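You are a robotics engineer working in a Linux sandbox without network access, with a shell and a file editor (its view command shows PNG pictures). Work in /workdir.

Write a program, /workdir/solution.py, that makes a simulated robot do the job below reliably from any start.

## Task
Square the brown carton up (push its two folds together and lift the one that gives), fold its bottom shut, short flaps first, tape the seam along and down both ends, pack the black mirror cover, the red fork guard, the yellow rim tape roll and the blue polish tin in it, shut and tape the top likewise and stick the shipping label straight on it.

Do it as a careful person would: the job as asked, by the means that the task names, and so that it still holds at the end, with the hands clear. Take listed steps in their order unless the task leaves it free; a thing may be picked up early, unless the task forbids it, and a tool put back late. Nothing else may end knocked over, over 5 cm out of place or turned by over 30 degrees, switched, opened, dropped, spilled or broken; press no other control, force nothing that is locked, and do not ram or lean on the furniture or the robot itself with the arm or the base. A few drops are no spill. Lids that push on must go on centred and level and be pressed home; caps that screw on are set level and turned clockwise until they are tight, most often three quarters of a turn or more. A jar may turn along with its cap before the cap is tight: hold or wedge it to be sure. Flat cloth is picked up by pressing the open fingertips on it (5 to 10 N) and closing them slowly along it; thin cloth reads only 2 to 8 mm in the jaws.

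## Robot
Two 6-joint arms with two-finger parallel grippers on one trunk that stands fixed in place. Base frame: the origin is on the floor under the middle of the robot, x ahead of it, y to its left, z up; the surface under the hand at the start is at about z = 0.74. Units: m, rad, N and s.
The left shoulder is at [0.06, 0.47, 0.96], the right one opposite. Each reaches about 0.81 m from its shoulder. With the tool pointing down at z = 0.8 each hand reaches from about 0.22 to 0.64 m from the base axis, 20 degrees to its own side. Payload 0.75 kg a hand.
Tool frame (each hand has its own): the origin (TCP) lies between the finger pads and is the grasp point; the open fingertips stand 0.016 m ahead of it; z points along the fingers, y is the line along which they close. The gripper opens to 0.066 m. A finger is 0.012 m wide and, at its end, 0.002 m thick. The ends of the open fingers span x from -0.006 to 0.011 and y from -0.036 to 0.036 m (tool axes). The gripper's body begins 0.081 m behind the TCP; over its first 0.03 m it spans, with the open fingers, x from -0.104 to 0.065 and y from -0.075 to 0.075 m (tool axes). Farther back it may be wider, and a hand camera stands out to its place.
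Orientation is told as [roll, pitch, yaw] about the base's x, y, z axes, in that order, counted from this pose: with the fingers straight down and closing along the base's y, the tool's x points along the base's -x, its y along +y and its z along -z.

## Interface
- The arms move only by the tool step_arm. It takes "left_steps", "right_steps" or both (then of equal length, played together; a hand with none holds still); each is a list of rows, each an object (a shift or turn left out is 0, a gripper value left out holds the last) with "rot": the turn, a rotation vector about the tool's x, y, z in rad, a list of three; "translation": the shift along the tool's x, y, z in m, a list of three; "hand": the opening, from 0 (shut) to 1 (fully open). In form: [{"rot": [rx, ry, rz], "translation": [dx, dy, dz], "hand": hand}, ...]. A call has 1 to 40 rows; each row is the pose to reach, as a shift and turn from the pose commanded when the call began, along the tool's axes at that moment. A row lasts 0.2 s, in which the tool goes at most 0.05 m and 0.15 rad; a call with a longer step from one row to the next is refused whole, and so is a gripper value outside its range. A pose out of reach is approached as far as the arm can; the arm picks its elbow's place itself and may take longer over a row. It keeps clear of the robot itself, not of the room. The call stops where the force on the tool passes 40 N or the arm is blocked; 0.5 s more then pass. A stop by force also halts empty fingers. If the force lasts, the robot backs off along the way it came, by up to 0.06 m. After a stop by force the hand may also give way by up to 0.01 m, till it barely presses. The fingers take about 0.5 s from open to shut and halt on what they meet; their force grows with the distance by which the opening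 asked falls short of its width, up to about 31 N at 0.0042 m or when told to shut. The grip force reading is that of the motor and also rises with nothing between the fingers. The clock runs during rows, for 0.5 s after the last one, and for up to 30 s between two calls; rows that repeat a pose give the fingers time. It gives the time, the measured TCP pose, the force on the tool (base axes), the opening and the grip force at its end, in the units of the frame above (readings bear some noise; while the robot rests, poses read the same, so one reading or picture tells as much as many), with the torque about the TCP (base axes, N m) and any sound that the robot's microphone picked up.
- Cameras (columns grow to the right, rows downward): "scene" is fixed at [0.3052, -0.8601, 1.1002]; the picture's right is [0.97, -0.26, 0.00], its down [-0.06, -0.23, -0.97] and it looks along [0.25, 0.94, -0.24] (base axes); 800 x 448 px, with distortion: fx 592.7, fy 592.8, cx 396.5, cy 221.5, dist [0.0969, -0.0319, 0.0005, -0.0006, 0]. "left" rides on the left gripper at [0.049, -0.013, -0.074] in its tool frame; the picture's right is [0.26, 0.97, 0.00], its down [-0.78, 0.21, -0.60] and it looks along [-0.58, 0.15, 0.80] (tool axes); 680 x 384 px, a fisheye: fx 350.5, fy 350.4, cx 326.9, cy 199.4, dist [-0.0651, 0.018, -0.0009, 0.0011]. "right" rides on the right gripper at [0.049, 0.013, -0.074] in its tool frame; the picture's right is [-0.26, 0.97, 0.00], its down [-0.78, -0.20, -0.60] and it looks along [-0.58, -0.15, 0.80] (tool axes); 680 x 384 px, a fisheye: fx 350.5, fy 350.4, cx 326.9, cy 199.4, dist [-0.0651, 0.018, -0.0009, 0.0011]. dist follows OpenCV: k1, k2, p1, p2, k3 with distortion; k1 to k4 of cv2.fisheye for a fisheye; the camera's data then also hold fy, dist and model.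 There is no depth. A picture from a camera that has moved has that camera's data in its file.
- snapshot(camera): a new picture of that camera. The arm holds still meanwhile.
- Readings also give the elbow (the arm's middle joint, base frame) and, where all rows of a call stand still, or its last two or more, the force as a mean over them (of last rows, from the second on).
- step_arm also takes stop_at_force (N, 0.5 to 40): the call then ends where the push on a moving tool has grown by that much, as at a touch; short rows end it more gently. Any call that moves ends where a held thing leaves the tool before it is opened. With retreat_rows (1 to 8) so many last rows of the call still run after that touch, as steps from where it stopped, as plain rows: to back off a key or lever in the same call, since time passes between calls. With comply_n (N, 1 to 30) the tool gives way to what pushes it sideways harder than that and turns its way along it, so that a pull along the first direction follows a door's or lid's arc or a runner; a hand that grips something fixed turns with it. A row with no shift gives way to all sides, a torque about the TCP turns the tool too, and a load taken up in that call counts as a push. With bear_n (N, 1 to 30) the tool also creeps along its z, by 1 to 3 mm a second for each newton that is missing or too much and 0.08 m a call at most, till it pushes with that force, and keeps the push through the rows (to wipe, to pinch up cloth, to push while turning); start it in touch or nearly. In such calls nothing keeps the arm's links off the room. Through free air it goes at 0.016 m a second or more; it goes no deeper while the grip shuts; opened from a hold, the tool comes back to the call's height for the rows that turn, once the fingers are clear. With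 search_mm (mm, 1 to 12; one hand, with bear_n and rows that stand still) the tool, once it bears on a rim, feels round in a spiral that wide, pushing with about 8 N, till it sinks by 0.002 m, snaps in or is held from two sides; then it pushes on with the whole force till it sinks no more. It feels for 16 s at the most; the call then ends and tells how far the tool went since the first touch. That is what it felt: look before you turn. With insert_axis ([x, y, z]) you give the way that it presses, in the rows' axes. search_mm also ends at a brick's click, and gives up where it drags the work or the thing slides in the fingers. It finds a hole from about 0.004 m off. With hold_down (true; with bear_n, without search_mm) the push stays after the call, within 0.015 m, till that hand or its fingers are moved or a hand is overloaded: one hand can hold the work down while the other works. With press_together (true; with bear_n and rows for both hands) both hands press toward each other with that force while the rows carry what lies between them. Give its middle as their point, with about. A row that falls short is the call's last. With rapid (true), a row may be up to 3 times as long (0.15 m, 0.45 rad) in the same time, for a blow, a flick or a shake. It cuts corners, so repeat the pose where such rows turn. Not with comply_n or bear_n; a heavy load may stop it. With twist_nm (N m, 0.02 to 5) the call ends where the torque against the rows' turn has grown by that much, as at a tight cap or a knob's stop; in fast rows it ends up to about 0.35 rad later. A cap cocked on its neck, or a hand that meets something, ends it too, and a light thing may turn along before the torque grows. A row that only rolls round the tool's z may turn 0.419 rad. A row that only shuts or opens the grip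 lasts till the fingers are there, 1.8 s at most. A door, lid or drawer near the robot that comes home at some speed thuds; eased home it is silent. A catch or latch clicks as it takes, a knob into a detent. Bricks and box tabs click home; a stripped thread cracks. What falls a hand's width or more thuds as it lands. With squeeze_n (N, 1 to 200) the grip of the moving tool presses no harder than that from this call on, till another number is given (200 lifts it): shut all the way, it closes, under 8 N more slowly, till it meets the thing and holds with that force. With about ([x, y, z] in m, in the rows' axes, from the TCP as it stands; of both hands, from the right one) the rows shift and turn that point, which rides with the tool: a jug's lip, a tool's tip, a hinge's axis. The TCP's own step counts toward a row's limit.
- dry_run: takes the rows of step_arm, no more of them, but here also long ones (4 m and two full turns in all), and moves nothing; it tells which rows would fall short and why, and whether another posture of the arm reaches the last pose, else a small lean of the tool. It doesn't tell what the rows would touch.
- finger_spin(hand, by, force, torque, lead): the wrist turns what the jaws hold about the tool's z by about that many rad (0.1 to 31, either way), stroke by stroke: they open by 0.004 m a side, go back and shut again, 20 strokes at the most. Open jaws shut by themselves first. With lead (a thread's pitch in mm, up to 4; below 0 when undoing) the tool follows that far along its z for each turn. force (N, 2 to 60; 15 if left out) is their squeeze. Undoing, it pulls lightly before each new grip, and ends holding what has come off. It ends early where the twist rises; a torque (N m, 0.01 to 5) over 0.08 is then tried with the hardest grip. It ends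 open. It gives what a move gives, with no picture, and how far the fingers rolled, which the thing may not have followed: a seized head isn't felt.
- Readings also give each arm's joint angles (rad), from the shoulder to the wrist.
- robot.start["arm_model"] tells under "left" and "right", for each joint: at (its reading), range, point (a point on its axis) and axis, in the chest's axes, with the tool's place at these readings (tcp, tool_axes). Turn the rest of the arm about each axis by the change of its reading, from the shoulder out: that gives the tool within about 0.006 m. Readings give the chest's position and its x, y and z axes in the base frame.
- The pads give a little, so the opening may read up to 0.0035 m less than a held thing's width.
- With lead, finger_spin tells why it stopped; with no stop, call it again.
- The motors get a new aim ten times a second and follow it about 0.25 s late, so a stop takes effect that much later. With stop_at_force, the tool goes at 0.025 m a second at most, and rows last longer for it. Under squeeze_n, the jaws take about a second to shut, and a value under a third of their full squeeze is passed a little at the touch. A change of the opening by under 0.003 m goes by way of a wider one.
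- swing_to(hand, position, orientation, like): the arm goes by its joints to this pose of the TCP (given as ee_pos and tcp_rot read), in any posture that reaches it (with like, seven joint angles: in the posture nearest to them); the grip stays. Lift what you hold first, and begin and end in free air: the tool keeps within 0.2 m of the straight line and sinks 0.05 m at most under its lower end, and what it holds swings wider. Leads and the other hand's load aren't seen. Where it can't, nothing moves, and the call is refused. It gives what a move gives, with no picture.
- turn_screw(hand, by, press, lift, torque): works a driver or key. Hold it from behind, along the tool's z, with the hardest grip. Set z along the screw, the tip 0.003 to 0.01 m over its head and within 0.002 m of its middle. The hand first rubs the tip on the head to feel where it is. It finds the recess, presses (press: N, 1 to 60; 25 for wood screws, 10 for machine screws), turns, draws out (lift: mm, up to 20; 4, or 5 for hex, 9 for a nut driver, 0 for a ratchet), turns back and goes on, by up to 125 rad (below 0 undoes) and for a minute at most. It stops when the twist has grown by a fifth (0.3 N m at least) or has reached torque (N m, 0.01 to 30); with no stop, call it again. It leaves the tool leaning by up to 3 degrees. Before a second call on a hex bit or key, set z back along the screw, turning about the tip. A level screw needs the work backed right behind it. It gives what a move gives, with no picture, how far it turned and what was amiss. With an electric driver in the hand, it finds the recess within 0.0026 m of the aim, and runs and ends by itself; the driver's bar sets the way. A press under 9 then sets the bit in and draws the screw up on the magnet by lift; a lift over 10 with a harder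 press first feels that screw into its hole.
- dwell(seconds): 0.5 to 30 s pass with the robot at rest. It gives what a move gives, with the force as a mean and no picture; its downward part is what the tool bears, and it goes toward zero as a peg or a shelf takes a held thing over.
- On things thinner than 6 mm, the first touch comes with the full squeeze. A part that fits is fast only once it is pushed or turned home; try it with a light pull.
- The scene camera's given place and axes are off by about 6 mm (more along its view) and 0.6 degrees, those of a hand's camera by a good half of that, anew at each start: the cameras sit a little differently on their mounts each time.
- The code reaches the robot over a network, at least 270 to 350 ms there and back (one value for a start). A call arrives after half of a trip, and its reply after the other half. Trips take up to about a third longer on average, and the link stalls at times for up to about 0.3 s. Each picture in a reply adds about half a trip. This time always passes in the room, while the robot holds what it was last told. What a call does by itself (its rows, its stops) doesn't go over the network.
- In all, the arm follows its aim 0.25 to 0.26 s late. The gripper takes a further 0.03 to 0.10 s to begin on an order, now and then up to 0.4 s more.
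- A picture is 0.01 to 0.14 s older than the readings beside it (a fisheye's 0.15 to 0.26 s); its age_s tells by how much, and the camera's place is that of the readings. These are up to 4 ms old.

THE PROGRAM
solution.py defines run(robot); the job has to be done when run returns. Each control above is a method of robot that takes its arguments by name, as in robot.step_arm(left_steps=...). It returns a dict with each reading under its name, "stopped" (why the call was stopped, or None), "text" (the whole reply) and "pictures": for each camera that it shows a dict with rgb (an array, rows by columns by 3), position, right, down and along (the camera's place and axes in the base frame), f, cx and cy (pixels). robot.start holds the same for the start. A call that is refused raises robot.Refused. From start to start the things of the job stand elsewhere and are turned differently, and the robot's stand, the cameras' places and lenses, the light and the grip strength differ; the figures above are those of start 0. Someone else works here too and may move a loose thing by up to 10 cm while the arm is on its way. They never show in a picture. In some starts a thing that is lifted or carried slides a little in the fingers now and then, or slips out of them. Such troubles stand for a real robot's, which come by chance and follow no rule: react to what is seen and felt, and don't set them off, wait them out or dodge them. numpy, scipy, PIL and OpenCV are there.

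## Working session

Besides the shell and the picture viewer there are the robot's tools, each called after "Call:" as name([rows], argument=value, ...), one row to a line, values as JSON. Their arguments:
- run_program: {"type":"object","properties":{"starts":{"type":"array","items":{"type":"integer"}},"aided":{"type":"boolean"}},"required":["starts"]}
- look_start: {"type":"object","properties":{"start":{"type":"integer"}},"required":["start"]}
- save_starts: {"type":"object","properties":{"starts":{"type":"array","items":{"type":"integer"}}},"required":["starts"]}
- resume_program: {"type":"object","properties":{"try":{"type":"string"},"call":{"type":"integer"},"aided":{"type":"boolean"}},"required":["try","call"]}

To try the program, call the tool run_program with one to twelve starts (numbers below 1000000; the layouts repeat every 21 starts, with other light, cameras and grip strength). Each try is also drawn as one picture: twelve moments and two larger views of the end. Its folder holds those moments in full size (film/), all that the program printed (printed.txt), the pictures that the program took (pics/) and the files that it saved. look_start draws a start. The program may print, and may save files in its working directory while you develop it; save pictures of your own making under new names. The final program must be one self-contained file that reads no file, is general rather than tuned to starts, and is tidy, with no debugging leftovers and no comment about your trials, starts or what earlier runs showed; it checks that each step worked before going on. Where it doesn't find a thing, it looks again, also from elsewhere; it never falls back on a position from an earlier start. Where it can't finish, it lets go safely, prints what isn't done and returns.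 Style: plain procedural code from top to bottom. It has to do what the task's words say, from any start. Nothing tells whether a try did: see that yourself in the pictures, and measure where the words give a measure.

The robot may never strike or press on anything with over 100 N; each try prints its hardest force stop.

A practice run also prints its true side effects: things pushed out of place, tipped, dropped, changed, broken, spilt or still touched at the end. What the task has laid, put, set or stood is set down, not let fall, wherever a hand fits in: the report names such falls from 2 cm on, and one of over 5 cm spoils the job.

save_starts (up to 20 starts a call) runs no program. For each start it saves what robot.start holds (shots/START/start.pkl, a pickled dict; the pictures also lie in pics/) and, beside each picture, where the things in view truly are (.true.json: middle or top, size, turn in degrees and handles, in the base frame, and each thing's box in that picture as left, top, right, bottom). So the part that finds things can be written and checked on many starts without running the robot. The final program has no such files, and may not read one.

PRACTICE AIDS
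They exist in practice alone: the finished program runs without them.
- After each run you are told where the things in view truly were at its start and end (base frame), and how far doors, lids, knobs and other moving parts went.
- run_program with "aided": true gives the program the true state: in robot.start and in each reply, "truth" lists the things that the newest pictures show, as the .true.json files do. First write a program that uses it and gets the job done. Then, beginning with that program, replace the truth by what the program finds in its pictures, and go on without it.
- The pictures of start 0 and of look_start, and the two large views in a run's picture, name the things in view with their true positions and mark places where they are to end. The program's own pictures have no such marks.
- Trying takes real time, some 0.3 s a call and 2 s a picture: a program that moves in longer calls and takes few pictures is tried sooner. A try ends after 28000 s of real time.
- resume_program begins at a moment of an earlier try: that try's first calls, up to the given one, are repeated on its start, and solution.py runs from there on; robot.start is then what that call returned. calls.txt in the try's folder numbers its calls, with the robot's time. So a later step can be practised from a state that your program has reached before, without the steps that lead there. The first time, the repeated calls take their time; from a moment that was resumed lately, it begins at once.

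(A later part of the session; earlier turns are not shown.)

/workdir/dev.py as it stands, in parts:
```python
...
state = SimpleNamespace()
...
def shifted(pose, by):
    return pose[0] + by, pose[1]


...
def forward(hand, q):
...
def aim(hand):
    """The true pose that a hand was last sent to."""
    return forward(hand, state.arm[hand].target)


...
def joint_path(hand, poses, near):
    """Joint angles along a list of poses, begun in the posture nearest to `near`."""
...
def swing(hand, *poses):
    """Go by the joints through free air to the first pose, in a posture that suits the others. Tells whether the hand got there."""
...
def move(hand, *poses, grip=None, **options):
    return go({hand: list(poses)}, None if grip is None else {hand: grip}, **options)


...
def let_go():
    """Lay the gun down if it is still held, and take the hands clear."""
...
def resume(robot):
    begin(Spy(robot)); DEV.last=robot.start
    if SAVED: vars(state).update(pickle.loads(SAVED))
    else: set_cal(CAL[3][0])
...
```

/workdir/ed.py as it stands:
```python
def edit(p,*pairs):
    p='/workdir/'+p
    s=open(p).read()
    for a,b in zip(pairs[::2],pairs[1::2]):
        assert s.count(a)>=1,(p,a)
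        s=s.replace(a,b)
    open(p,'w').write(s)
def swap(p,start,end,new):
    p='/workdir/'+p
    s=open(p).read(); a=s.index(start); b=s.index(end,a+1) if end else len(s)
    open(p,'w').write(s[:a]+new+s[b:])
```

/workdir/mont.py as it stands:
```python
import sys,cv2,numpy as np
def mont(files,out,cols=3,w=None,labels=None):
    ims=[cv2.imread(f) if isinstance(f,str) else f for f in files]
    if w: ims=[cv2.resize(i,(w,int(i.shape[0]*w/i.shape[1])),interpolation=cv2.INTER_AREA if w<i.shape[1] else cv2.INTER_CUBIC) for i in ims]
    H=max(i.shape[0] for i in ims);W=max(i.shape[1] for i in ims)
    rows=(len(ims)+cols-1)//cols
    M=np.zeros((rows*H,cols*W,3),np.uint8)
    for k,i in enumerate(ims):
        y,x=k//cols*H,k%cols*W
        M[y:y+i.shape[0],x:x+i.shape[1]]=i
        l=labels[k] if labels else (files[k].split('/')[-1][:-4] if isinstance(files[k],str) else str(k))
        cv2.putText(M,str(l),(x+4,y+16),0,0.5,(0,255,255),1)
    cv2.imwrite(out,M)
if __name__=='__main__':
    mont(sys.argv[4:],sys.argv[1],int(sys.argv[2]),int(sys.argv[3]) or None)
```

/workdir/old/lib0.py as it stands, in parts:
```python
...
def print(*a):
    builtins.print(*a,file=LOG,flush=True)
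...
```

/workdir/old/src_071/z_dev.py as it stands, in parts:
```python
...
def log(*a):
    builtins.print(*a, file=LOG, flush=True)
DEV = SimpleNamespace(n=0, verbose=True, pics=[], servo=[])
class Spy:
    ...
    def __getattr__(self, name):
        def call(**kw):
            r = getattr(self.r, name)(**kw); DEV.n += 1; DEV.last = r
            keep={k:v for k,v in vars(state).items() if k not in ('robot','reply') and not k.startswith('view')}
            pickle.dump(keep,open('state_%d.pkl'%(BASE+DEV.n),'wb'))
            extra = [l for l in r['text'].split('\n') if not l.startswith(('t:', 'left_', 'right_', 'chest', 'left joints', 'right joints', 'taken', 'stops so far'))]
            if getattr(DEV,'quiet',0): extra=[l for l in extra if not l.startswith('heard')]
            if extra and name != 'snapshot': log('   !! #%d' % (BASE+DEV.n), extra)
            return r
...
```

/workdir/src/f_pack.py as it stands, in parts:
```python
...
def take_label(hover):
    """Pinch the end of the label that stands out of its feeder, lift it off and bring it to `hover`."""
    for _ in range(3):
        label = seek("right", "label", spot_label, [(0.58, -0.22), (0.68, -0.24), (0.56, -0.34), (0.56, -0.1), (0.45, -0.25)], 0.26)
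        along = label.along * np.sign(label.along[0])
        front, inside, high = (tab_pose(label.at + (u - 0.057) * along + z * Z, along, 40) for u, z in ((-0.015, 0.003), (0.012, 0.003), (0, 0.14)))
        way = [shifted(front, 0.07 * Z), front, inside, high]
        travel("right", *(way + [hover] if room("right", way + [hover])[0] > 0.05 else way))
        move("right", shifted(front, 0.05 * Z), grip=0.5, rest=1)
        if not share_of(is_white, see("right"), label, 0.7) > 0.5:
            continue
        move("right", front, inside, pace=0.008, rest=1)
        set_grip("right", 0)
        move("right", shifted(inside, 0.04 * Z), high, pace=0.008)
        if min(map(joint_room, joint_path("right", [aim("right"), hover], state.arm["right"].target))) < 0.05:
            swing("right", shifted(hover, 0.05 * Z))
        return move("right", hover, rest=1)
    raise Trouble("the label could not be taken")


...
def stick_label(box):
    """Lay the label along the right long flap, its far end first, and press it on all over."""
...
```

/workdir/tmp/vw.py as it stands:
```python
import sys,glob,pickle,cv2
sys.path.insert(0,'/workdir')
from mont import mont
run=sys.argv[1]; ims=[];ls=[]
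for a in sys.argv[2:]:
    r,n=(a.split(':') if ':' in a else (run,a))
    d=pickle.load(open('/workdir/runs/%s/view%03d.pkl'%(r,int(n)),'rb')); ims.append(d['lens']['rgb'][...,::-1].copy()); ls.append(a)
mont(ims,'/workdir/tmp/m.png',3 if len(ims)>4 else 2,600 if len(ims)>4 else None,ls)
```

Call:
run_program(starts=[17,20,12,10], aided=true)

```text
start 17: the program ran to its end; ended at 1048 s after 420 calls; force stops 0; side effects: none; picture: runs/072_start17/film.png
truly, at the start (base frame, m): brown carton middle [0.382, 0.117, 0.742], turned -75.0 degrees; black mirror cover middle [0.26, 0.344, 0.755], turned 123.0 degrees; brown carton inside top [0.339, 0.105, 0.818], turned -75.0 degrees; red fork guard middle [0.588, 0.49, 0.753], turned 174.0 degrees; yellow rim tape roll middle [0.381, 0.337, 0.75], turned -26.0 degrees; blue polish tin middle [0.569, 0.293, 0.754], turned -117.0 degrees; shipping label middle [0.537, -0.187, 0.815], turned -92.0 degrees; brown carton back bottom flap middle [0.337, -0.051, 0.751], turned to 0.0 degrees (shut 90.0, open 0.0); brown carton right bottom flap middle [0.349, -0.079, 0.744], turned to -0.0 degrees (shut 90.0, open 0.0); brown carton front bottom flap middle [0.297, 0.093, 0.742], turned to 0.0 degrees (shut 90.0, open 0.0); brown carton left bottom flap middle [0.293, 0.123, 0.748], turned to 0.0 degrees (shut 90.0, open 0.0); brown carton back wall middle [0.422, -0.027, 0.751], turned to 178.0 degrees (shut 90.0, open 0.0); brown carton right wall middle [0.431, -0.057, 0.744], turned to 2.0 degrees (shut 90.0, open 0.0); brown carton left wall middle [0.374, 0.146, 0.748], turned to 2.0 degrees (shut 90.0, open 0.0); brown carton back top flap middle [0.508, -0.004, 0.751], turned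 to 0.0 degrees (shut 90.0, open 0.0); brown carton right top flap middle [0.512, -0.034, 0.744], turned to -0.0 degrees (shut 90.0, open 0.0)
truly, at the end (base frame, m): brown carton middle [0.385, 0.036, 0.792], turned -25.0 degrees; shipping label middle [0.339, -0.064, 0.845], turned -115.0 degrees; red tape gun middle [0.398, -0.316, 0.769], turned 3.0 degrees; red tail lamp middle [0.391, -0.604, 0.76], turned -90.0 degrees; red tail lens middle [0.233, -0.615, 0.752], turned -90.0 degrees; red lamp lead middle [0.324, -0.658, 0.761]; lead board middle [0.417, -0.642, 0.749], turned -90.0 degrees; green lamp lead middle [0.454, -0.658, 0.761]; brown carton back wall middle [0.324, -0.106, 0.792], turned to 92.0 degrees (shut 90.0, open 0.0); green indicator lamp middle [0.521, -0.604, 0.76], turned -90.0 degrees; brown carton back top flap middle [0.34, -0.071, 0.843], turned to 90.2 degrees (shut 90.0, open 0.0); red plug middle [0.391, -0.709, 0.764], turned -90.0 degrees; orange indicator lens middle [0.233, -0.715, 0.754], turned -90.0 degrees; brown carton right top flap middle [0.416, -0.065, 0.839], turned to 90.0 degrees (shut 90.0, open 0.0); label feeder middle [0.564, -0.187, 0.777], turned -92.0 degrees
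truly, parts that move: brown carton back bottom flap turns from 90 (shut) to 0 (open) degrees: 0 at the start, -68.6 to 90.3 on the way, 90 at the end; brown carton right bottom flap turns from 90 (shut) to 0 (open) degrees: -0 at the start, -0 to 141.7 on the way, 89.7 at the end; brown carton front bottom flap turns from 90 (shut) to 0 (open) degrees: 0 at the start, -69.4 to 90.3 on the way, 90 at the end; brown carton left bottom flap turns from 90 (shut) to 0 (open) degrees: 0 at the start, 0 to 147.4 on the way, 89.7 at the end; brown carton back wall turns from 90 (shut) to 0 (open) degrees: 178 at the start, 46.2 to 178 on the way, 92 at the end; brown carton right wall turns from 90 (shut) to 0 (open) degrees: 2 at the start, 2 to 133.8 on the way, 88 at the end; brown carton left wall turns from 90 (shut) to 0 (open) degrees: 2 at the start, 2 to 133.8 on the way, 88 at the end; brown carton back top flap turns from 90 (shut) to 0 (open) degrees: 0 at the start, -68.6 to 90.3 on the way, 90.2 at the end

start 20: the program ran to its end; ended at 1044 s after 438 calls; force stops 0; side effects: none; picture: runs/072_start20/film.png
truly, at the start (base frame, m): brown carton middle [0.412, 0.068, 0.742], turned -74.0 degrees; black mirror cover middle [0.336, 0.321, 0.755], turned -146.0 degrees; brown carton inside top [0.369, 0.056, 0.818], turned -74.0 degrees; red fork guard middle [0.284, 0.429, 0.753], turned 18.0 degrees; yellow rim tape roll middle [0.48, 0.331, 0.75], turned -144.0 degrees; blue polish tin middle [0.471, 0.444, 0.754], turned -120.0 degrees; shipping label middle [0.556, -0.264, 0.815], turned -75.0 degrees; brown carton front bottom flap middle [0.326, 0.044, 0.742], turned to 0.0 degrees (shut 90.0, open 0.0); brown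 carton back bottom flap middle [0.367, -0.101, 0.751], turned to 0.0 degrees (shut 90.0, open 0.0); brown carton left bottom flap middle [0.322, 0.074, 0.748], turned to 0.0 degrees (shut 90.0, open 0.0); brown carton right bottom flap middle [0.379, -0.128, 0.744], turned to -0.0 degrees (shut 90.0, open 0.0); brown carton back wall middle [0.453, -0.076, 0.751], turned to 178.0 degrees (shut 90.0, open 0.0); brown carton left wall middle [0.404, 0.097, 0.748], turned to 2.0 degrees (shut 90.0, open 0.0); brown carton right wall middle [0.461, -0.105, 0.744], turned to 2.0 degrees (shut 90.0, open 0.0); red tape gun middle [0.366, -0.262, 0.769], turned -6.0 degrees; brown carton left top flap middle [0.485, 0.12, 0.748], turned to 0.0 degrees (shut 90.0, open 0.0)
truly, at the end (base frame, m): brown carton middle [0.376, 0.047, 0.792], turned -24.0 degrees; shipping label middle [0.331, -0.05, 0.845], turned -115.0 degrees; red tape gun middle [0.366, -0.266, 0.769], turned -6.0 degrees; red tail lamp middle [0.391, -0.654, 0.76], turned -90.0 degrees; red tail lens middle [0.233, -0.665, 0.752], turned -90.0 degrees; red lamp lead middle [0.325, -0.708, 0.761]; brown carton back wall middle [0.317, -0.095, 0.792], turned to 91.6 degrees (shut 90.0, open 0.0); brown carton back top flap middle [0.333, -0.06, 0.843], turned to 90.2 degrees (shut 90.0, open 0.0); lead board middle [0.417, -0.692, 0.749], turned -90.0 degrees; label feeder middle [0.582, -0.257, 0.777], turned -76.0 degrees; green indicator lamp middle [0.521, -0.654, 0.76], turned -90.0 degrees; brown carton right top flap middle [0.409, -0.053, 0.839], turned to 90.0 degrees (shut 90.0, open 0.0); green lamp lead middle [0.454, -0.708, 0.761]; red plug middle [0.391, -0.759, 0.764], turned -90.0 degrees
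truly, parts that move: brown carton front bottom flap turns from 90 (shut) to 0 (open) degrees: 0 at the start, -69.3 to 90.3 on the way, 90 at the end; brown carton back bottom flap turns from 90 (shut) to 0 (open) degrees: 0 at the start, -68.8 to 90.3 on the way, 90 at the end; brown carton left bottom flap turns from 90 (shut) to 0 (open) degrees: 0 at the start, 0 to 147.3 on the way, 89.7 at the end; brown carton right bottom flap turns from 90 (shut) to 0 (open) degrees: -0 at the start, -0 to 140.2 on the way, 89.7 at the end; brown carton back wall turns from 90 (shut) to 0 (open) degrees: 178 at the start, 46 to 178 on the way, 91.6 at the end; brown carton left wall turns from 90 (shut) to 0 (open) degrees: 2 at the start, 2 to 134 on the way, 88.4 at the end; brown carton right wall turns from 90 (shut) to 0 (open) degrees: 2 at the start, 2 to 134 on the way, 88.4 at the end; brown carton left top flap turns from 90 (shut) to 0 (open) degrees: 0 at the start, 0 to 139.2 on the way, 90 at the end

start 12: the program ran to its end; ended at 995 s after 439 calls; force stops 0; side effects: ct label is still touched; picture: runs/072_start12/film.png
truly, at the start (base frame, m): brown carton middle [0.431, 0.087, 0.742], turned -92.0 degrees; black mirror cover middle [0.305, 0.249, 0.755], turned -178.0 degrees; brown carton inside top [0.387, 0.089, 0.818], turned -92.0 degrees; red fork guard middle [0.467, 0.389, 0.753], turned 66.0 degrees; yellow rim tape roll middle [0.312, 0.422, 0.75], turned 31.0 degrees; blue polish tin middle [0.316, 0.319, 0.754], turned -177.0 degrees; shipping label middle [0.657, -0.249, 0.815], turned -58.0 degrees; brown carton back bottom flap middle [0.337, -0.059, 0.751], turned to 0.0 degrees (shut 90.0, open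 0.0); brown carton front bottom flap middle [0.343, 0.091, 0.742], turned to 0.0 degrees (shut 90.0, open 0.0); brown carton right bottom flap middle [0.34, -0.089, 0.744], turned to -0.0 degrees (shut 90.0, open 0.0); brown carton left bottom flap middle [0.348, 0.121, 0.748], turned to 0.0 degrees (shut 90.0, open 0.0); brown carton back wall middle [0.426, -0.062, 0.751], turned to 178.0 degrees (shut 90.0, open 0.0); brown carton right wall middle [0.425, -0.093, 0.744], turned to 2.0 degrees (shut 90.0, open 0.0); brown carton left wall middle [0.432, 0.118, 0.748], turned to 2.0 degrees (shut 90.0, open 0.0); brown carton back top flap middle [0.515, -0.066, 0.751], turned to 0.0 degrees (shut 90.0, open 0.0); brown carton right top flap middle [0.51, -0.095, 0.744], turned to -0.0 degrees (shut 90.0, open 0.0)
truly, at the end (base frame, m): brown carton middle [0.398, 0.034, 0.792], turned -25.0 degrees; shipping label middle [0.285, -0.453, 0.97], turned 15.0 degrees; red tape gun middle [0.402, -0.318, 0.769], turned 10.0 degrees; red tail lens middle [0.283, -0.665, 0.752], turned -90.0 degrees; red tail lamp middle [0.441, -0.654, 0.76], turned -90.0 degrees; brown carton back wall middle [0.339, -0.107, 0.792], turned to 91.8 degrees (shut 90.0, open 0.0); brown carton back top flap middle [0.354, -0.073, 0.843], turned to 90.2 degrees (shut 90.0, open 0.0); red lamp lead middle [0.374, -0.708, 0.761]; lead board middle [0.467, -0.692, 0.749], turned -90.0 degrees; orange indicator lens middle [0.283, -0.765, 0.754], turned -90.0 degrees
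truly, parts that move: brown carton back bottom flap turns from 90 (shut) to 0 (open) degrees: 0 at the start, -69.1 to 90.3 on the way, 90 at the end; brown carton front bottom flap turns from 90 (shut) to 0 (open) degrees: 0 at the start, -68.6 to 90.3 on the way, 90.1 at the end; brown carton right bottom flap turns from 90 (shut) to 0 (open) degrees: -0 at the start, -0 to 140.1 on the way, 89.7 at the end; brown carton left bottom flap turns from 90 (shut) to 0 (open) degrees: 0 at the start, 0 to 148.8 on the way, 89.7 at the end; brown carton back wall turns from 90 (shut) to 0 (open) degrees: 178 at the start, 45 to 178 on the way, 91.8 at the end; brown carton right wall turns from 90 (shut) to 0 (open) degrees: 2 at the start, 2 to 135 on the way, 88.2 at the end; brown carton left wall turns from 90 (shut) to 0 (open) degrees: 2 at the start, 2 to 135 on the way, 88.2 at the end; brown carton back top flap turns from 90 (shut) to 0 (open) degrees: 0 at the start, -69.1 to 90.3 on the way, 90.2 at the end
Stopped: the label was not found. Not done: labelling.

start 10: the program ran to its end; ended at 1052 s after 436 calls; force stops 0; side effects: none; picture: runs/072_start10/film.png
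truly, at the start (base frame, m): brown carton middle [0.28, 0.09, 0.742], turned -92.0 degrees; black mirror cover middle [0.605, 0.302, 0.755], turned 92.0 degrees; brown carton inside top [0.236, 0.091, 0.818], turned -92.0 degrees; red fork guard middle [0.392, 0.352, 0.753], turned 111.0 degrees; yellow rim tape roll middle [0.509, 0.228, 0.75], turned 40.0 degrees; blue polish tin middle [0.557, 0.44, 0.754], turned -116.0 degrees; shipping label middle [0.561, -0.272, 0.815], turned -87.0 degrees; brown carton left top flap middle [0.366, 0.118, 0.748], turned to 0.0 degrees (shut 90.0, open 0.0); brown carton left wall middle [0.281, 0.12, 0.748], turned to 2.0 degrees (shut 90.0, open 0.0); brown carton back wall middle [0.276, -0.06, 0.751], turned to 178.0 degrees (shut 90.0, open 0.0); brown carton back top flap middle [0.364, -0.063, 0.751], turned to 0.0 degrees (shut 90.0, open 0.0); brown carton front top flap middle [0.369, 0.087, 0.742], turned to 0.0 degrees (shut 90.0, open 0.0); brown carton back bottom flap middle [0.187, -0.057, 0.751], turned to 0.0 degrees (shut 90.0, open 0.0); brown carton left bottom flap middle [0.196, 0.123, 0.748], turned to 0.0 degrees (shut 90.0, open 0.0); brown carton front bottom flap middle [0.191, 0.093, 0.742], turned to 0.0 degrees (shut 90.0, open 0.0); red tape gun middle [0.356, -0.287, 0.769], turned 7.0 degrees
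truly, at the end (base frame, m): brown carton middle [0.386, 0.047, 0.792], turned -24.0 degrees; shipping label middle [0.341, -0.05, 0.845], turned -114.0 degrees; red tape gun middle [0.359, -0.29, 0.769], turned 6.0 degrees; red tail lamp middle [0.391, -0.654, 0.76], turned -90.0 degrees; red tail lens middle [0.233, -0.665, 0.752], turned -90.0 degrees; red lamp lead middle [0.325, -0.708, 0.761]; brown carton back wall middle [0.33, -0.096, 0.792], turned to 92.5 degrees (shut 90.0, open 0.0); lead board middle [0.417, -0.692, 0.749], turned -90.0 degrees; brown carton back top flap middle [0.345, -0.061, 0.843], turned to 90.3 degrees (shut 90.0, open 0.0); label feeder middle [0.588, -0.27, 0.777], turned -87.0 degrees; green indicator lamp middle [0.521, -0.654, 0.76], turned -90.0 degrees; green lamp lead middle [0.454, -0.708, 0.761]; brown carton right top flap middle [0.42, -0.053, 0.839], turned to 90.9 degrees (shut 90.0, open 0.0); red plug middle [0.391, -0.759, 0.764], turned -90.0 degrees; orange indicator lens middle [0.233, -0.765, 0.754], turned -90.0 degrees
truly, parts that move: brown carton left top flap turns from 90 (shut) to 0 (open) degrees: 0 at the start, 0 to 141.1 on the way, 90 at the end; brown carton left wall turns from 90 (shut) to 0 (open) degrees: 2 at the start, 2 to 135 on the way, 87.5 at the end; brown carton back wall turns from 90 (shut) to 0 (open) degrees: 178 at the start, 45 to 178 on the way, 92.5 at the end; brown carton back top flap turns from 90 (shut) to 0 (open) degrees: 0 at the start, -67.9 to 90.3 on the way, 90.3 at the end; brown carton front top flap turns from 90 (shut) to 0 (open) degrees: 0 at the start, -69.2 to 90.4 on the way, 90.3 at the end; brown carton back bottom flap turns from 90 (shut) to 0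 (open) degrees: 0 at the start, -67.9 to 90.3 on the way, 90 at the end; brown carton left bottom flap turns from 90 (shut) to 0 (open) degrees: 0 at the start, 0 to 147.4 on the way, 89.7 at the end; brown carton front bottom flap turns from 90 (shut) to 0 (open) degrees: 0 at the start, -69.4 to 90.3 on the way, 90 at the end
```

```bash
cd /workdir; ./fl 072_start12 395 440 220; ls runs/072_start12/pics | tail -20; for s in 17 20 10; do ./fl 072_start$s 30 100 160 | head -30; done
```

```text
 !! #397 ['right hand out of reach, approached as far as the arm can: row 5 (row 5: joint 6 at its end (1 is at the shoulder); short by 0.01 m and 0.035 rad)']
 ~ #397 False R e[0 0 0] F[ 5 4 -1]
 < #397 take_label = False
 < #400 agreement = 0.100
 < #400 agreement = 0.050
 < #400 agreement = 0.100
 < #403 agreement = 0.545
 < #403 agreement = 0.515
 < #403 agreement = 0.594
 < #406 agreement = 0.338
 < #406 agreement = 0.391
 < #406 agreement = 0.303
> #434 t0 let_go
< #438 let_go = None
456_left.json
456_left.png
460_right.json
460_right.png
463_right.json
463_right.png
466_right.json
466_right.png
469_right.json
469_right.png
472_right.json
472_right.png
475_right.json
475_right.png
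479_right.json
479_right.png
482_right.json
482_right.png
485_right.json
485_right.png
 < #35 fit_arms = [ 0.404 0.045 105.876]
< #35 calibrate = [ 0.404 0.045 105.876] | carton [0.382 0.117 0.742] y-75.0 t0, LBF 0, LTF 0, LW 2
< #35 choose_places = ([ 0.37 0.04 90. ], [ 0.36 0.02 90. ], [ 0.362 -0.02 158. ])
> #35 t65 square_up
 ~ #42 True L e[ 0 -2 3] F[0 1 7] R e[15 -5 6] F[9 4 8]
 < #51 agreement = 0.985
 < #51 fit_lying = [ 0.382 0.04 94.701 2.353] | BBF 0, BW 178, carton [0.373 0.114 0.742] y-85.0 t0, FBF 0, LBF 0, LTF 0, LW 2, RBF 0, RW 2
 < #51 find_lying = [ 0.382 0.04 94.701 2. ] | BBF 0, BW 178, carton [0.373 0.114 0.742] y-85.0 t0, FBF 0, LBF 0, LTF 0, LW 2, RBF 0, RW 2
 < #51 slide_flat = [ 0.382 0.04 94.701 2. ]
 < #56 agreement = 0.949
 < #56 fit_lying = [ 0.382 0.039 95.159 2.272] | BBF 0, BW 178, carton [0.373 0.114 0.742] y-85.0 t0, FBF 0, LBF 0, LTF 0, LW 2, RBF 0, RTF 0, RW 2
 < #61 give = -0.004
 < #61 give = -0.004
 < #61 push_folds = 0
#62 corner_pose[(94.7013060247364), 40, 0, 55, 7] L e[-1 -5 0] F[ 3 2 -3] w50 R e[-1 5 4] F[ 3 -4 1] w50 | BBF 0, BW 125, carton [0.376, 0.102, 0.78] y-85 t22, 
#63 corner_pose[(90.0), 90, 90, 20, 5] L e[-5 -4 -2] F[-4 3 2] w50 R e[-4 5 -1] F[-4 -4 2] w50 | BBF 0, BW 82, carton [0.287, 0.059, 0.894] y-129 t91, FBF 0, LB
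#64 corner_pose[(90.0), 102, 90, 20, 4] L e[-3 -3 -1] F[-2 4 3] w50 R e[-2 3 0] F[-3 -4 2] w50 | BBF 0, BW 71, carton [0.286, 0.051, 0.866] y-132 t90, FBF 0, LB
#65 corner_pose[(90.0), 55, 90, 20, 0] L e[ 0 -1 -3] F[ 4 -1 -4] w50 R e[-1 0 -4] F[ 5 2 -4] w50 | BBF 0, BW 108, carton [0.305, 0.076, 0.866] y-120 t90, FBF 0,
 < #66 stand_up = True
 < #75 agreement = 0.877
 < #75 find_standing = box([0.358 0.02 ] a240.2 sk-17.7 fl[-1 0 0 0]) | BBF 0, BW 108, carton [0.305 0.076 0.866] y-120.0 t90, FBF 0, FTF 0, LBF 0, LW 71, RBF 0
 < #93 agreement = 0.860
 < #93 find_standing = box([0.358 0.021] a229.9 sk7.2 fl[-1 0 0 -1]) | BBF 0, BW 82, carton [0.291 0.061 0.866] y-130.0 t90, FBF 0, FTF 0, LBF 0, LW 97, RBF 0, 
 < #93 overbend = box([0.358 0.021] a229.9 sk7.2 fl[-1 0 0 -1])
< #93 square_up = box([0.358 0.021] a229.9 sk7.2 fl[-1 0 0 -1])
> #93 t0 turn_to
 < #35 fit_arms = [ 0.437 -0.013 105.008]
< #35 calibrate = [ 0.437 -0.013 105.008] | BBF 0, carton [0.412 0.068 0.742] y-74.0 t0, RBF 0
< #35 choose_places = ([ 0.37 0.04 90. ], [ 0.36 0.02 90. ], [ 0.362 -0.02 158. ])
> #35 t62 square_up
 ~ #42 True L e[ 0 -4 3] F[ 3 -6 6] R e[11 -6 4] F[6 2 9]
 < #51 agreement = 0.985
 < #51 fit_lying = [ 0.376 0.036 91.47 2.158] | BBF 0, BW 178, carton [0.367 0.118 0.742] y-87.0 t0, FBF 0, LBF 0, LTF 0, LW 2, RBF 0, RW 2
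 < #51 find_lying = [ 0.376 0.036 91.47 2. ] | BBF 0, BW 178, carton [0.367 0.118 0.742] y-87.0 t0, FBF 0, LBF 0, LTF 0, LW 2, RBF 0, RW 2
 < #51 slide_flat = [ 0.376 0.036 91.47 2. ]
 < #56 agreement = 0.892
 < #56 fit_lying = [ 0.376 0.035 91.974 2.072] | BBF 0, BW 178, carton [0.367 0.118 0.742] y-87.0 t0, LBF 0, LTF 0, LW 2, RBF 0, RTF 0, RW 2
 < #61 give = -0.003
 < #61 give = -0.003
 < #61 push_folds = 0
#62 corner_pose[(91.46958478721062), 40, 0, 55, 7] L e[-2 -5 0] F[ 2 3 -3] w50 R e[-3 5 1] F[ 2 -3 0] w50 | BBF 0, BW 126, carton [0.367, 0.108, 0.78] y-87 t22,
#63 corner_pose[(90.0), 90, 90, 20, 5] L e[-4 -4 -1] F[-3 3 2] w50 R e[-5 5 -2] F[-4 -4 2] w50 | BBF 0, BW 82, carton [0.286, 0.066, 0.898] y-128 t92, FBF 0, LB
#64 corner_pose[(90.0), 102, 90, 20, 4] L e[-3 -4 0] F[-3 3 2] w50 R e[-4 5 1] F[-4 -4 4] w50 | BBF 0, BW 70, carton [0.282, 0.057, 0.87] y-132 t91, FBF 0, LBF 
#65 corner_pose[(90.0), 55, 90, 20, 0] L e[-2 0 -3] F[ 3 -2 -3] w50 R e[-1 -1 -5] F[ 4 2 -3] w50 | BBF 0, BW 108, carton [0.301, 0.083, 0.866] y-119 t90, FBF 0,
 < #66 stand_up = True
 < #75 agreement = 0.880
 < #75 find_standing = box([0.359 0.022] a240.3 sk-17.1 fl[-1 1 -1 0]) | BBF 0, BW 108, carton [0.301 0.083 0.866] y-119.0 t90, FBF 0, FTF 0, LBF 0, LW 72, RBF 
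 < #93 agreement = 0.879
 < #93 find_standing = box([0.359 0.023] a230.8 sk7.2 fl[-1 1 -1 0]) | BBF 0, BW 83, carton [0.288 0.068 0.866] y-128.0 t90, FBF 0, FTF 0, LBF 0, LW 96, RBF 0, 
 < #93 overbend = box([0.359 0.023] a230.8 sk7.2 fl[-1 1 -1 0])
< #93 square_up = box([0.359 0.023] a230.8 sk7.2 fl[-1 1 -1 0])
> #93 t0 turn_to
 < #35 fit_arms = [ 0.281 0.015 88.625]
< #35 calibrate = [ 0.281 0.015 88.625] | carton [0.28 0.09 0.742] y-92.0 t0, LTF 0, LW 2
< #35 choose_places = ([ 0.355 0.04 98. ], [ 0.36 0.02 90. ], [ 0.362 -0.02 158. ])
> #35 t63 square_up
 < #51 agreement = 0.987
 < #51 fit_lying = [ 0.356 0.041 98.862 2.397] | BBF 0, BTF 0, BW 178, carton [0.341 0.114 0.742] y-81.0 t0, FBF 0, FTF 0, LBF 0, LTF 0, LW 2
 < #51 find_lying = [ 0.356 0.041 98.862 2. ] | BBF 0, BTF 0, BW 178, carton [0.341 0.114 0.742] y-81.0 t0, FBF 0, FTF 0, LBF 0, LTF 0, LW 2
 < #51 slide_flat = [ 0.356 0.041 98.862 2. ]
 < #56 agreement = 0.986
 < #56 fit_lying = [ 0.356 0.04 99.216 2.507] | BBF 0, BW 178, carton [0.341 0.114 0.742] y-81.0 t0, LBF 0, LTF 0, LW 2, RBF 0, RTF 0, RW 2
 < #61 give = -0.002
 < #61 give = -0.002
 < #61 push_folds = 0
#62 corner_pose[(98.86193961548842), 40, 0, 55, 7] L e[-1 -5 1] F[ 2 1 -3] w50 R e[-4 6 2] F[ 2 -4 2] w50 | BBF 0, BW 125, carton [0.34, 0.103, 0.78] y-81 t22, 
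#63 corner_pose[(90.0), 90, 90, 20, 5] L e[-4 -5 -3] F[-4 4 2] w50 R e[-6 5 -2] F[-4 -4 3] w50 | BBF 0, BW 82, carton [0.286, 0.058, 0.893] y-128 t90, FBF 0, LB
#64 corner_pose[(90.0), 102, 90, 20, 4] L e[-4 -4 0] F[-3 4 4] w50 R e[-3 4 1] F[-3 -4 3] w50 | BBF 0, BW 71, carton [0.283, 0.048, 0.866] y-131 t90, FBF 0, LBF
#65 corner_pose[(90.0), 55, 90, 20, 0] L e[ 0 0 -3] F[ 4 -2 -3] w50 R e[-1 0 -4] F[ 4 2 -4] w50 | BBF 0, BW 109, carton [0.305, 0.077, 0.866] y-119 t90, FBF 0, 
 < #66 stand_up = True
 < #75 agreement = 0.890
 < #75 find_standing = box([0.36 0.022] a241.1 sk-18.5 fl[-1 0 -1 0]) | BBF 0, BW 109, carton [0.305 0.077 0.866] y-119.0 t90, FBF 0, FTF 0, LBF 0, LW 70, RBF 0
 < #93 agreement = 0.920
 < #93 find_standing = box([0.36 0.023] a232.4 sk8.9 fl[-2 0 -1 0]) | BBF 0, BW 81, carton [0.29 0.058 0.866] y-128.0 t90, FBF 0, FTF 0, LBF 0, LW 98, RBF 0, RT
 < #93 overbend = box([0.36 0.023] a232.4 sk8.9 fl[-2 0 -1 0])
< #93 square_up = box([0.36 0.023] a232.4 sk8.9 fl[-2 0 -1 0])
> #93 t0 turn_to
```

```bash
cd /workdir && sed -n 388,400p runs/072_start12/calls.txt; python3 - <<'E'
import pickle,numpy as np
from dev import *
for n in range(390,399):
    s=pickle.load(open(f'runs/072_start12/state_{n}.pkl','rb'))
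    a=s['arm']['right']; print(n,a.target.round(2),forward('right',a.target)[0].round(3))
print(np.degrees(a.offset))
S=pickle.load(open('runs/072_start12/servo.pkl','rb'))
R=[s for s in S if s[0]=='right']
for s in R[-30:]: print(s[1].round(2),s[2].round(2),forward('right',s[1])[0].round(3))
E
python3 tmp/vw.py 072_start12 400 403 406 >/dev/null
```

```text
388 916.9 s swing_to
389 918.3 s step_arm
390 918.5 s snapshot
391 921.1 s swing_to
392 922.3 s step_arm
393 922.6 s snapshot
394 926.0 s step_arm
395 927.2 s step_arm
396 931.6 s step_arm
397 934.0 s step_arm
398 936.5 s swing_to
399 937.9 s step_arm
400 938.2 s snapshot
390 [0.16 0.83 0.69 0.68 1.4  1.34] [ 0.634 -0.249  0.983]
391 [0.23 0.42 1.8  1.3  0.27 0.06] [ 0.593 -0.292  0.898]
392 [ 0.23  0.46  1.81  1.5   0.26 -0.15] [ 0.593 -0.292  0.878]
393 [ 0.23  0.46  1.81  1.5   0.26 -0.15] [ 0.593 -0.292  0.878]
394 [ 0.25  0.64  1.71  1.76  0.25 -0.41] [ 0.615 -0.277  0.828]
395 [ 0.25  0.64  1.71  1.76  0.25 -0.41] [ 0.615 -0.277  0.828]
396 [0.24 0.35 1.66 0.74 0.38 0.65] [ 0.605 -0.283  0.965]
397 [ 1.36  0.58  1.38 -0.98  1.52  3.57] [ 0.317 -0.055  0.958]
398 [ 0.68  0.17  1.91 -1.22  0.4   3.04] [ 0.508 -0.2    0.984]
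[ 2.563  0.655 -0.821 -4.8   -1.221 -2.036]
[ 1.68  0.55  1.45 -1.19  1.23  0.77] [ 1.69  0.54  1.43 -1.19  1.22  0.78] [0.178 0.059 0.971]
[ 1.75  0.59  1.49 -1.25  1.21  0.84] [ 1.75  0.55  1.48 -1.28  1.21  0.83] [0.145 0.066 0.945]
[ 1.72  0.6   1.57 -1.32  1.16  0.91] [ 1.68  0.59  1.58 -1.34  1.18  0.9 ] [0.162 0.056 0.92 ]
[ 1.54  0.35  1.72 -1.1   0.84  0.87] [ 1.49  0.3   1.72 -1.13  0.84  0.85] [0.21  0.033 0.958]
[ 1.58  0.33  1.39 -0.83  1.1   0.56] [ 1.58  0.3   1.36 -0.84  1.1   0.54] [0.185 0.054 1.046]
[ 1.92 -0.23  1.95 -0.86  1.35  0.79] [ 1.91 -0.26  1.95 -0.87  1.35  0.78] [ 0.094 -0.127  1.089]
[ 0.4  -0.04  2.35 -0.08  0.53 -2.73] [ 0.4  -0.05  2.34 -0.09  0.52 -2.73] [ 0.366 -0.348  0.87 ]
[ 0.4  -0.04  2.35 -0.09  0.52 -2.73] [ 0.4  -0.05  2.34 -0.09  0.52 -2.73] [ 0.366 -0.349  0.869]
[ 0.4   0.32  2.4  -0.45  0.17 -2.35] [ 0.39  0.31  2.4  -0.42  0.17 -2.38] [ 0.368 -0.356  0.762]
[ 0.4   0.32  2.4  -0.41  0.17 -2.4 ] [ 0.39  0.31  2.4  -0.42  0.17 -2.38] [ 0.367 -0.356  0.761]
[ 0.4  -0.17  2.23 -0.02  0.8  -2.81] [ 0.39 -0.18  2.21 -0.02  0.79 -2.82] [ 0.364 -0.345  0.932]
[ 0.68 -0.1   1.78  0.31  1.45 -0.41] [ 0.68 -0.1   1.76  0.31  1.46 -0.41] [ 0.279 -0.216  1.039]
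[ 0.57  0.72  0.81  0.13  1.52 -2.13] [ 0.56  0.71  0.79  0.14  1.52 -2.14] [ 0.518 -0.146  0.962]
[0.19 0.68 0.78 0.71 1.79 0.98] [0.19 0.65 0.77 0.72 1.79 0.98] [ 0.533 -0.249  1.035]
[0.12 0.81 0.71 0.77 1.42 1.37] [0.12 0.81 0.69 0.77 1.42 1.38] [ 0.636 -0.265  0.997]
[ 0.19  0.45  1.83  1.59  0.28 -0.12] [ 0.19  0.44  1.83  1.58  0.28 -0.12] [ 0.598 -0.312  0.886]
[ 0.21  0.62  1.73  1.9   0.27 -0.42] [ 0.21  0.61  1.7   1.85  0.27 -0.37] [ 0.622 -0.3    0.835]
[ 0.2   0.62  1.72  1.88  0.27 -0.41] [ 0.21  0.61  1.7   1.85  0.27 -0.37] [ 0.624 -0.301  0.837]
[0.2  0.34 1.68 0.82 0.39 0.7 ] [0.19 0.31 1.66 0.82 0.4  0.69] [ 0.608 -0.302  0.965]
[ 0.64  0.16  1.93 -1.14  0.43  3.08] [ 0.64  0.16  1.93 -1.14  0.43  3.07] [ 0.512 -0.229  0.978]
[0.12 0.81 0.71 0.76 1.42 1.37] [0.12 0.81 0.69 0.77 1.42 1.37] [ 0.634 -0.264  0.996]
[0.12 0.83 0.46 0.75 1.61 1.52] [0.11 0.79 0.46 0.76 1.61 1.52] [ 0.623 -0.267  1.057]
[0.09 0.57 0.75 0.75 1.75 0.94] [0.09 0.54 0.74 0.76 1.76 0.94] [ 0.549 -0.291  1.108]
[0.1  0.61 0.57 0.77 1.65 1.53] [0.1  0.61 0.55 0.78 1.64 1.53] [ 0.583 -0.279  1.147]
[0.19 0.67 0.79 0.71 1.79 0.97] [0.19 0.67 0.79 0.71 1.79 0.97] [ 0.532 -0.249  1.037]
[ 0.11  0.85  0.5  -2.39 -1.51 -1.66] [ 0.11  0.84  0.49 -2.39 -1.52 -1.67] [ 0.641 -0.268  1.04 ]
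[0.04 0.59 0.89 0.54 2.   0.53] [0.04 0.59 0.87 0.54 2.01 0.53] [ 0.502 -0.359  1.038]
[0.38 0.58 0.96 0.77 1.41 1.34] [0.38 0.57 0.96 0.78 1.4  1.34] [ 0.519 -0.137  1.045]
[0.39 0.43 1.17 0.25 2.02 0.04] [0.4  0.4  1.17 0.25 2.03 0.03] [ 0.399 -0.28   1.028]
[0.39 0.43 1.17 0.25 2.02 0.04] [0.4  0.4  1.17 0.25 2.03 0.03] [ 0.399 -0.28   1.028]
```

View /workdir/tmp/m.png

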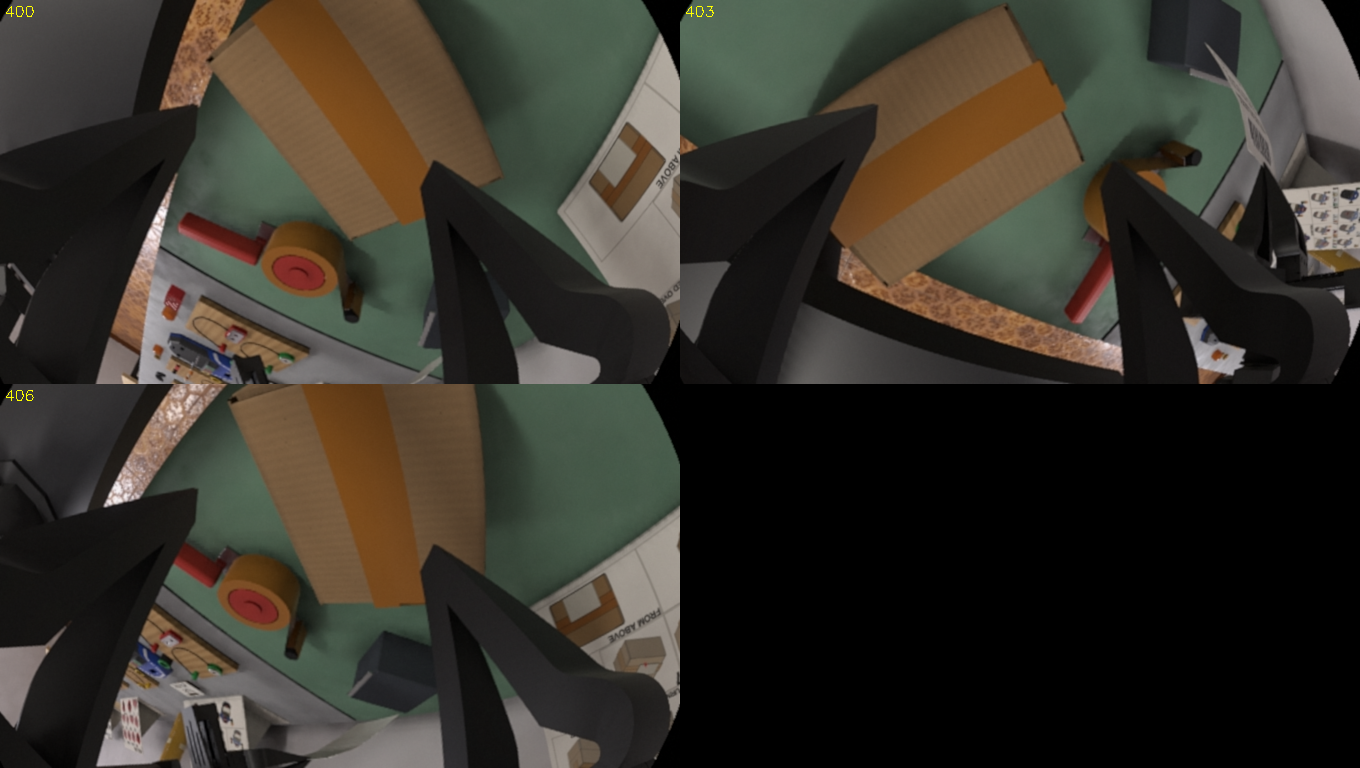

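```bash
cd /workdir && python3 - <<'E'
from ed import *
edit('src/f_pack.py',
'''        if min(map(joint_room, joint_path("right", [aim("right"), hover], state.arm["right"].target))) < 0.05:
            swing("right", shifted(hover, 0.05 * Z))
        return move("right", hover, rest=1)
''','''        if move("right", hover, rest=1) or swing("right", shifted(hover, 0.04 * Z), hover) and move("right", hover, rest=1):
            return
        break
''')
E
cat > exp.py <<'E'
def run(robot):
    resume(robot); state.views=[]
    try: stick_label(state.box)
    except Trouble as t: print(t)
    let_go()
E
grep -n "stick_label" runs/072_start12/log.txt; ./mk 072_start12 380
```

```text
189:> #383 t0 stick_label
```

```bash
cd /workdir && ./mk 072_start12 383
```

```text
(no output)
```

Call:
resume_program(try="072_start12", call=383, aided=true)

```text
start 12: the program ran to its end; ended at 940 s after 19 calls; force stops 0; side effects: ct label is still touched; picture: runs/073_start12/film.png
truly, at the start (base frame, m): brown carton middle [0.431, 0.087, 0.742], turned -92.0 degrees; black mirror cover middle [0.305, 0.249, 0.755], turned -178.0 degrees; brown carton inside top [0.387, 0.089, 0.818], turned -92.0 degrees; red fork guard middle [0.467, 0.389, 0.753], turned 66.0 degrees; yellow rim tape roll middle [0.312, 0.422, 0.75], turned 31.0 degrees; blue polish tin middle [0.316, 0.319, 0.754], turned -177.0 degrees; shipping label middle [0.657, -0.249, 0.815], turned -58.0 degrees; brown carton back bottom flap middle [0.337, -0.059, 0.751], turned to 0.0 degrees (shut 90.0, open 0.0); brown carton front bottom flap middle [0.343, 0.091, 0.742], turned to 0.0 degrees (shut 90.0, open 0.0); brown carton right bottom flap middle [0.34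, -0.089, 0.744], turned to -0.0 degrees (shut 90.0, open 0.0); brown carton left bottom flap middle [0.348, 0.121, 0.748], turned to 0.0 degrees (shut 90.0, open 0.0); brown carton back wall middle [0.426, -0.062, 0.751], turned to 178.0 degrees (shut 90.0, open 0.0); brown carton right wall middle [0.425, -0.093, 0.744], turned to 2.0 degrees (shut 90.0, open 0.0); brown carton left wall middle [0.432, 0.118, 0.748], turned to 2.0 degrees (shut 90.0, open 0.0); brown carton back top flap middle [0.515, -0.066, 0.751], turned to 0.0 degrees (shut 90.0, open 0.0); brown carton right top flap middle [0.51, -0.095, 0.744], turned to -0.0 degrees (shut 90.0, open 0.0)
truly, at the end (base frame, m): brown carton middle [0.398, 0.034, 0.792], turned -25.0 degrees; black mirror cover middle [0.319, -0.02, 0.762], turned -122.0 degrees; brown carton inside top [0.366, -0.035, 0.748], turned -25.0 degrees; red fork guard middle [0.431, -0.064, 0.76], turned 58.0 degrees; yellow rim tape roll middle [0.364, -0.062, 0.755], turned 38.0 degrees; blue polish tin middle [0.364, -0.063, 0.779], turned -170.0 degrees; shipping label middle [0.278, -0.456, 0.974], turned -48.0 degrees; red tape gun middle [0.402, -0.318, 0.769], turned 10.0 degrees; red tail lens middle [0.283, -0.665, 0.752], turned -90.0 degrees; brown carton back wall middle [0.339, -0.107, 0.792], turned to 91.8 degrees (shut 90.0, open 0.0); brown carton back top flap middle [0.354, -0.073, 0.843], turned to 90.2 degrees (shut 90.0, open 0.0); red lamp lead middle [0.374, -0.708, 0.761]; lead board middle [0.467, -0.692, 0.749], turned -90.0 degrees; orange indicator lens middle [0.283, -0.765, 0.754], turned -90.0 degrees
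truly, parts that move: brown carton back bottom flap turns from 90 (shut) to 0 (open) degrees: 0 at the start, -69.1 to 90.3 on the way, 90 at the end; brown carton front bottom flap turns from 90 (shut) to 0 (open) degrees: 0 at the start, -68.6 to 90.3 on the way, 90.1 at the end; brown carton right bottom flap turns from 90 (shut) to 0 (open) degrees: -0 at the start, -0 to 140.1 on the way, 89.7 at the end; brown carton left bottom flap turns from 90 (shut) to 0 (open) degrees: 0 at the start, 0 to 148.8 on the way, 89.7 at the end; brown carton back wall turns from 90 (shut) to 0 (open) degrees: 178 at the start, 45 to 178 on the way, 91.8 at the end; brown carton right wall turns from 90 (shut) to 0 (open) degrees: 2 at the start, 2 to 135 on the way, 88.2 at the end; brown carton left wall turns from 90 (shut) to 0 (open) degrees: 2 at the start, 2 to 135 on the way, 88.2 at the end; brown carton back top flap turns from 90 (shut) to 0 (open) degrees: 0 at the start, -69.1 to 90.3 on the way, 90.2 at the end
the label could not be taken
```

```bash
cd /workdir && cut -c1-250 runs/073_start12/log.txt; tail -14 runs/073_start12/calls.txt; python3 - <<'E'
import pickle,numpy as np
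from dev import *
for n in range(394,402):
    s=pickle.load(open(f'runs/073_start12/state_{n}.pkl','rb'))
    a=s['arm']['right']; print(n,a.target.round(2),forward('right',a.target)[0].round(3))
E
```

```text
> #383 t908 stick_label
    < #390 seek = patch([ 0.662 -0.243] h32.9 116x89) | cover [ 0.319 -0.02   0.762] y-122.0 t0, tin [ 0.364 -0.063  0.779] y-170.0 t4, feeder [ 0.679 -0.236  0.777] y-58.0 t0, guard [ 0.431 -0.064  0.76 ] y58.0 t0, gun [ 0.402 -0.318  0.769] y10.0 t
   !! #397 ['right hand out of reach, approached as far as the arm can: row 5 (row 5: joint 6 at its end (1 is at the shoulder); short by 0.007 m and 0.017 rad)']
      ~ #397 False R e[0 0 0] F[ 5  3 -1]
> #397 t933 let_go
< #401 let_go = None 
388 916.6 s swing_to
389 918.0 s step_arm
390 918.3 s snapshot
391 920.8 s swing_to
392 922.0 s step_arm
393 922.3 s snapshot
394 925.7 s step_arm
395 926.8 s step_arm
396 931.2 s step_arm
397 933.3 s step_arm
398 934.5 s step_arm
399 936.1 s step_arm
400 937.2 s swing_to
401 940.3 s swing_to
394 [ 0.25  0.64  1.7   1.75  0.25 -0.4 ] [ 0.616 -0.278  0.828]
395 [ 0.25  0.64  1.7   1.75  0.25 -0.4 ] [ 0.616 -0.278  0.828]
396 [0.24 0.35 1.66 0.74 0.38 0.65] [ 0.606 -0.284  0.965]
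397 [ 1.36  0.58  1.38 -0.98  1.52  3.57] [ 0.317 -0.055  0.958]
398 [ 0.7   0.2   1.93 -1.2   0.41  3.03] [ 0.501 -0.198  0.963]
399 [ 0.7   0.2   1.93 -1.2   0.41  3.03] [ 0.501 -0.198  0.963]
400 [ 0.7   0.2   1.93 -1.2   0.41  3.03] [ 0.501 -0.198  0.963]
401 [ 0.21 -0.37  2.02  0.    1.5   0.21] [ 0.3  -0.42  1.04]
```

```bash
cd /workdir && python3 - <<'E'
from ed import *
edit('src/z_dev.py','''            r = getattr(self.r, name)(**kw); DEV.n += 1; DEV.last = r
''','''            try: r = getattr(self.r, name)(**kw)
            except self.Refused as e:
                log('   !! #%d refused'%(BASE+DEV.n), name, str(e)[:300], np.round(kw.get('like',0),2)); raise
            DEV.n += 1; DEV.last = r
''')
E
./mk 072_start12 383
```

```text
(no output)
```

Call:
resume_program(try="072_start12", call=383, aided=true)

```text
start 12: the program ran to its end; ended at 941 s after 19 calls; force stops 0; side effects: ct label is still touched; picture: runs/074_start12/film.png
truly, at the start (base frame, m): brown carton middle [0.431, 0.087, 0.742], turned -92.0 degrees; black mirror cover middle [0.305, 0.249, 0.755], turned -178.0 degrees; brown carton inside top [0.387, 0.089, 0.818], turned -92.0 degrees; red fork guard middle [0.467, 0.389, 0.753], turned 66.0 degrees; yellow rim tape roll middle [0.312, 0.422, 0.75], turned 31.0 degrees; blue polish tin middle [0.316, 0.319, 0.754], turned -177.0 degrees; shipping label middle [0.657, -0.249, 0.815], turned -58.0 degrees; brown carton back bottom flap middle [0.337, -0.059, 0.751], turned to 0.0 degrees (shut 90.0, open 0.0); brown carton front bottom flap middle [0.343, 0.091, 0.742], turned to 0.0 degrees (shut 90.0, open 0.0); brown carton right bottom flap middle [0.34, -0.089, 0.744], turned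 to -0.0 degrees (shut 90.0, open 0.0); brown carton left bottom flap middle [0.348, 0.121, 0.748], turned to 0.0 degrees (shut 90.0, open 0.0); brown carton back wall middle [0.426, -0.062, 0.751], turned to 178.0 degrees (shut 90.0, open 0.0); brown carton right wall middle [0.425, -0.093, 0.744], turned to 2.0 degrees (shut 90.0, open 0.0); brown carton left wall middle [0.432, 0.118, 0.748], turned to 2.0 degrees (shut 90.0, open 0.0); brown carton back top flap middle [0.515, -0.066, 0.751], turned to 0.0 degrees (shut 90.0, open 0.0); brown carton right top flap middle [0.51, -0.095, 0.744], turned to -0.0 degrees (shut 90.0, open 0.0)
truly, at the end (base frame, m): brown carton middle [0.398, 0.034, 0.792], turned -25.0 degrees; shipping label middle [0.288, -0.456, 0.972], turned -11.0 degrees; red tape gun middle [0.402, -0.318, 0.769], turned 10.0 degrees; red tail lens middle [0.283, -0.665, 0.752], turned -90.0 degrees; red tail lamp middle [0.441, -0.654, 0.76], turned -90.0 degrees; brown carton back wall middle [0.339, -0.107, 0.792], turned to 91.8 degrees (shut 90.0, open 0.0); brown carton back top flap middle [0.354, -0.073, 0.843], turned to 90.2 degrees (shut 90.0, open 0.0); red lamp lead middle [0.374, -0.708, 0.761]; lead board middle [0.467, -0.692, 0.749], turned -90.0 degrees; orange indicator lens middle [0.283, -0.765, 0.754], turned -90.0 degrees
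truly, parts that move: brown carton back bottom flap turns from 90 (shut) to 0 (open) degrees: 0 at the start, 0 to 90 on the way, 90 at the end; brown carton front bottom flap turns from 90 (shut) to 0 (open) degrees: 0 at the start, 0 to 0 on the way, 0 at the end; brown carton right bottom flap turns from 90 (shut) to 0 (open) degrees: -0 at the start, -0 to -0 on the way, -0 at the end; brown carton left bottom flap turns from 90 (shut) to 0 (open) degrees: 0 at the start, 0 to 0 on the way, 0 at the end; brown carton back wall turns from 90 (shut) to 0 (open) degrees: 178 at the start, 91.8 to 178 on the way, 91.8 at the end; brown carton right wall turns from 90 (shut) to 0 (open) degrees: 2 at the start, 2 to 88.2 on the way, 88.2 at the end; brown carton left wall turns from 90 (shut) to 0 (open) degrees: 2 at the start, 2 to 88.2 on the way, 88.2 at the end; brown carton back top flap turns from 90 (shut) to 0 (open) degrees: 0 at the start, 0 to 90.2 on the way, 90.2 at the end
the label could not be taken
```

```bash
cd /workdir && cut -c1-450 runs/074_start12/log.txt
```

```text
> #383 t908 stick_label
    < #390 seek = patch([ 0.662 -0.242] h33.0 115x79) | feeder [ 0.679 -0.236  0.777] y-58.0 t0, gun [ 0.402 -0.318  0.769] y10.0 t0, label [ 0.657 -0.249  0.815] y-58.0 t0
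   !! #397 ['right hand out of reach, approached as far as the arm can: row 5 (row 5: joint 6 at its end (1 is at the shoulder); short by 0.007 m and 0.017 rad)']
      ~ #397 False R e[0 0 0] F[ 4  3 -1]
   !! #397 refused swing_to it found no way there; nothing moved [ 1.32  0.52  0.    1.32  2.24 -1.56  0.38]
> #397 t933 let_go
< #401 let_go = None 
```

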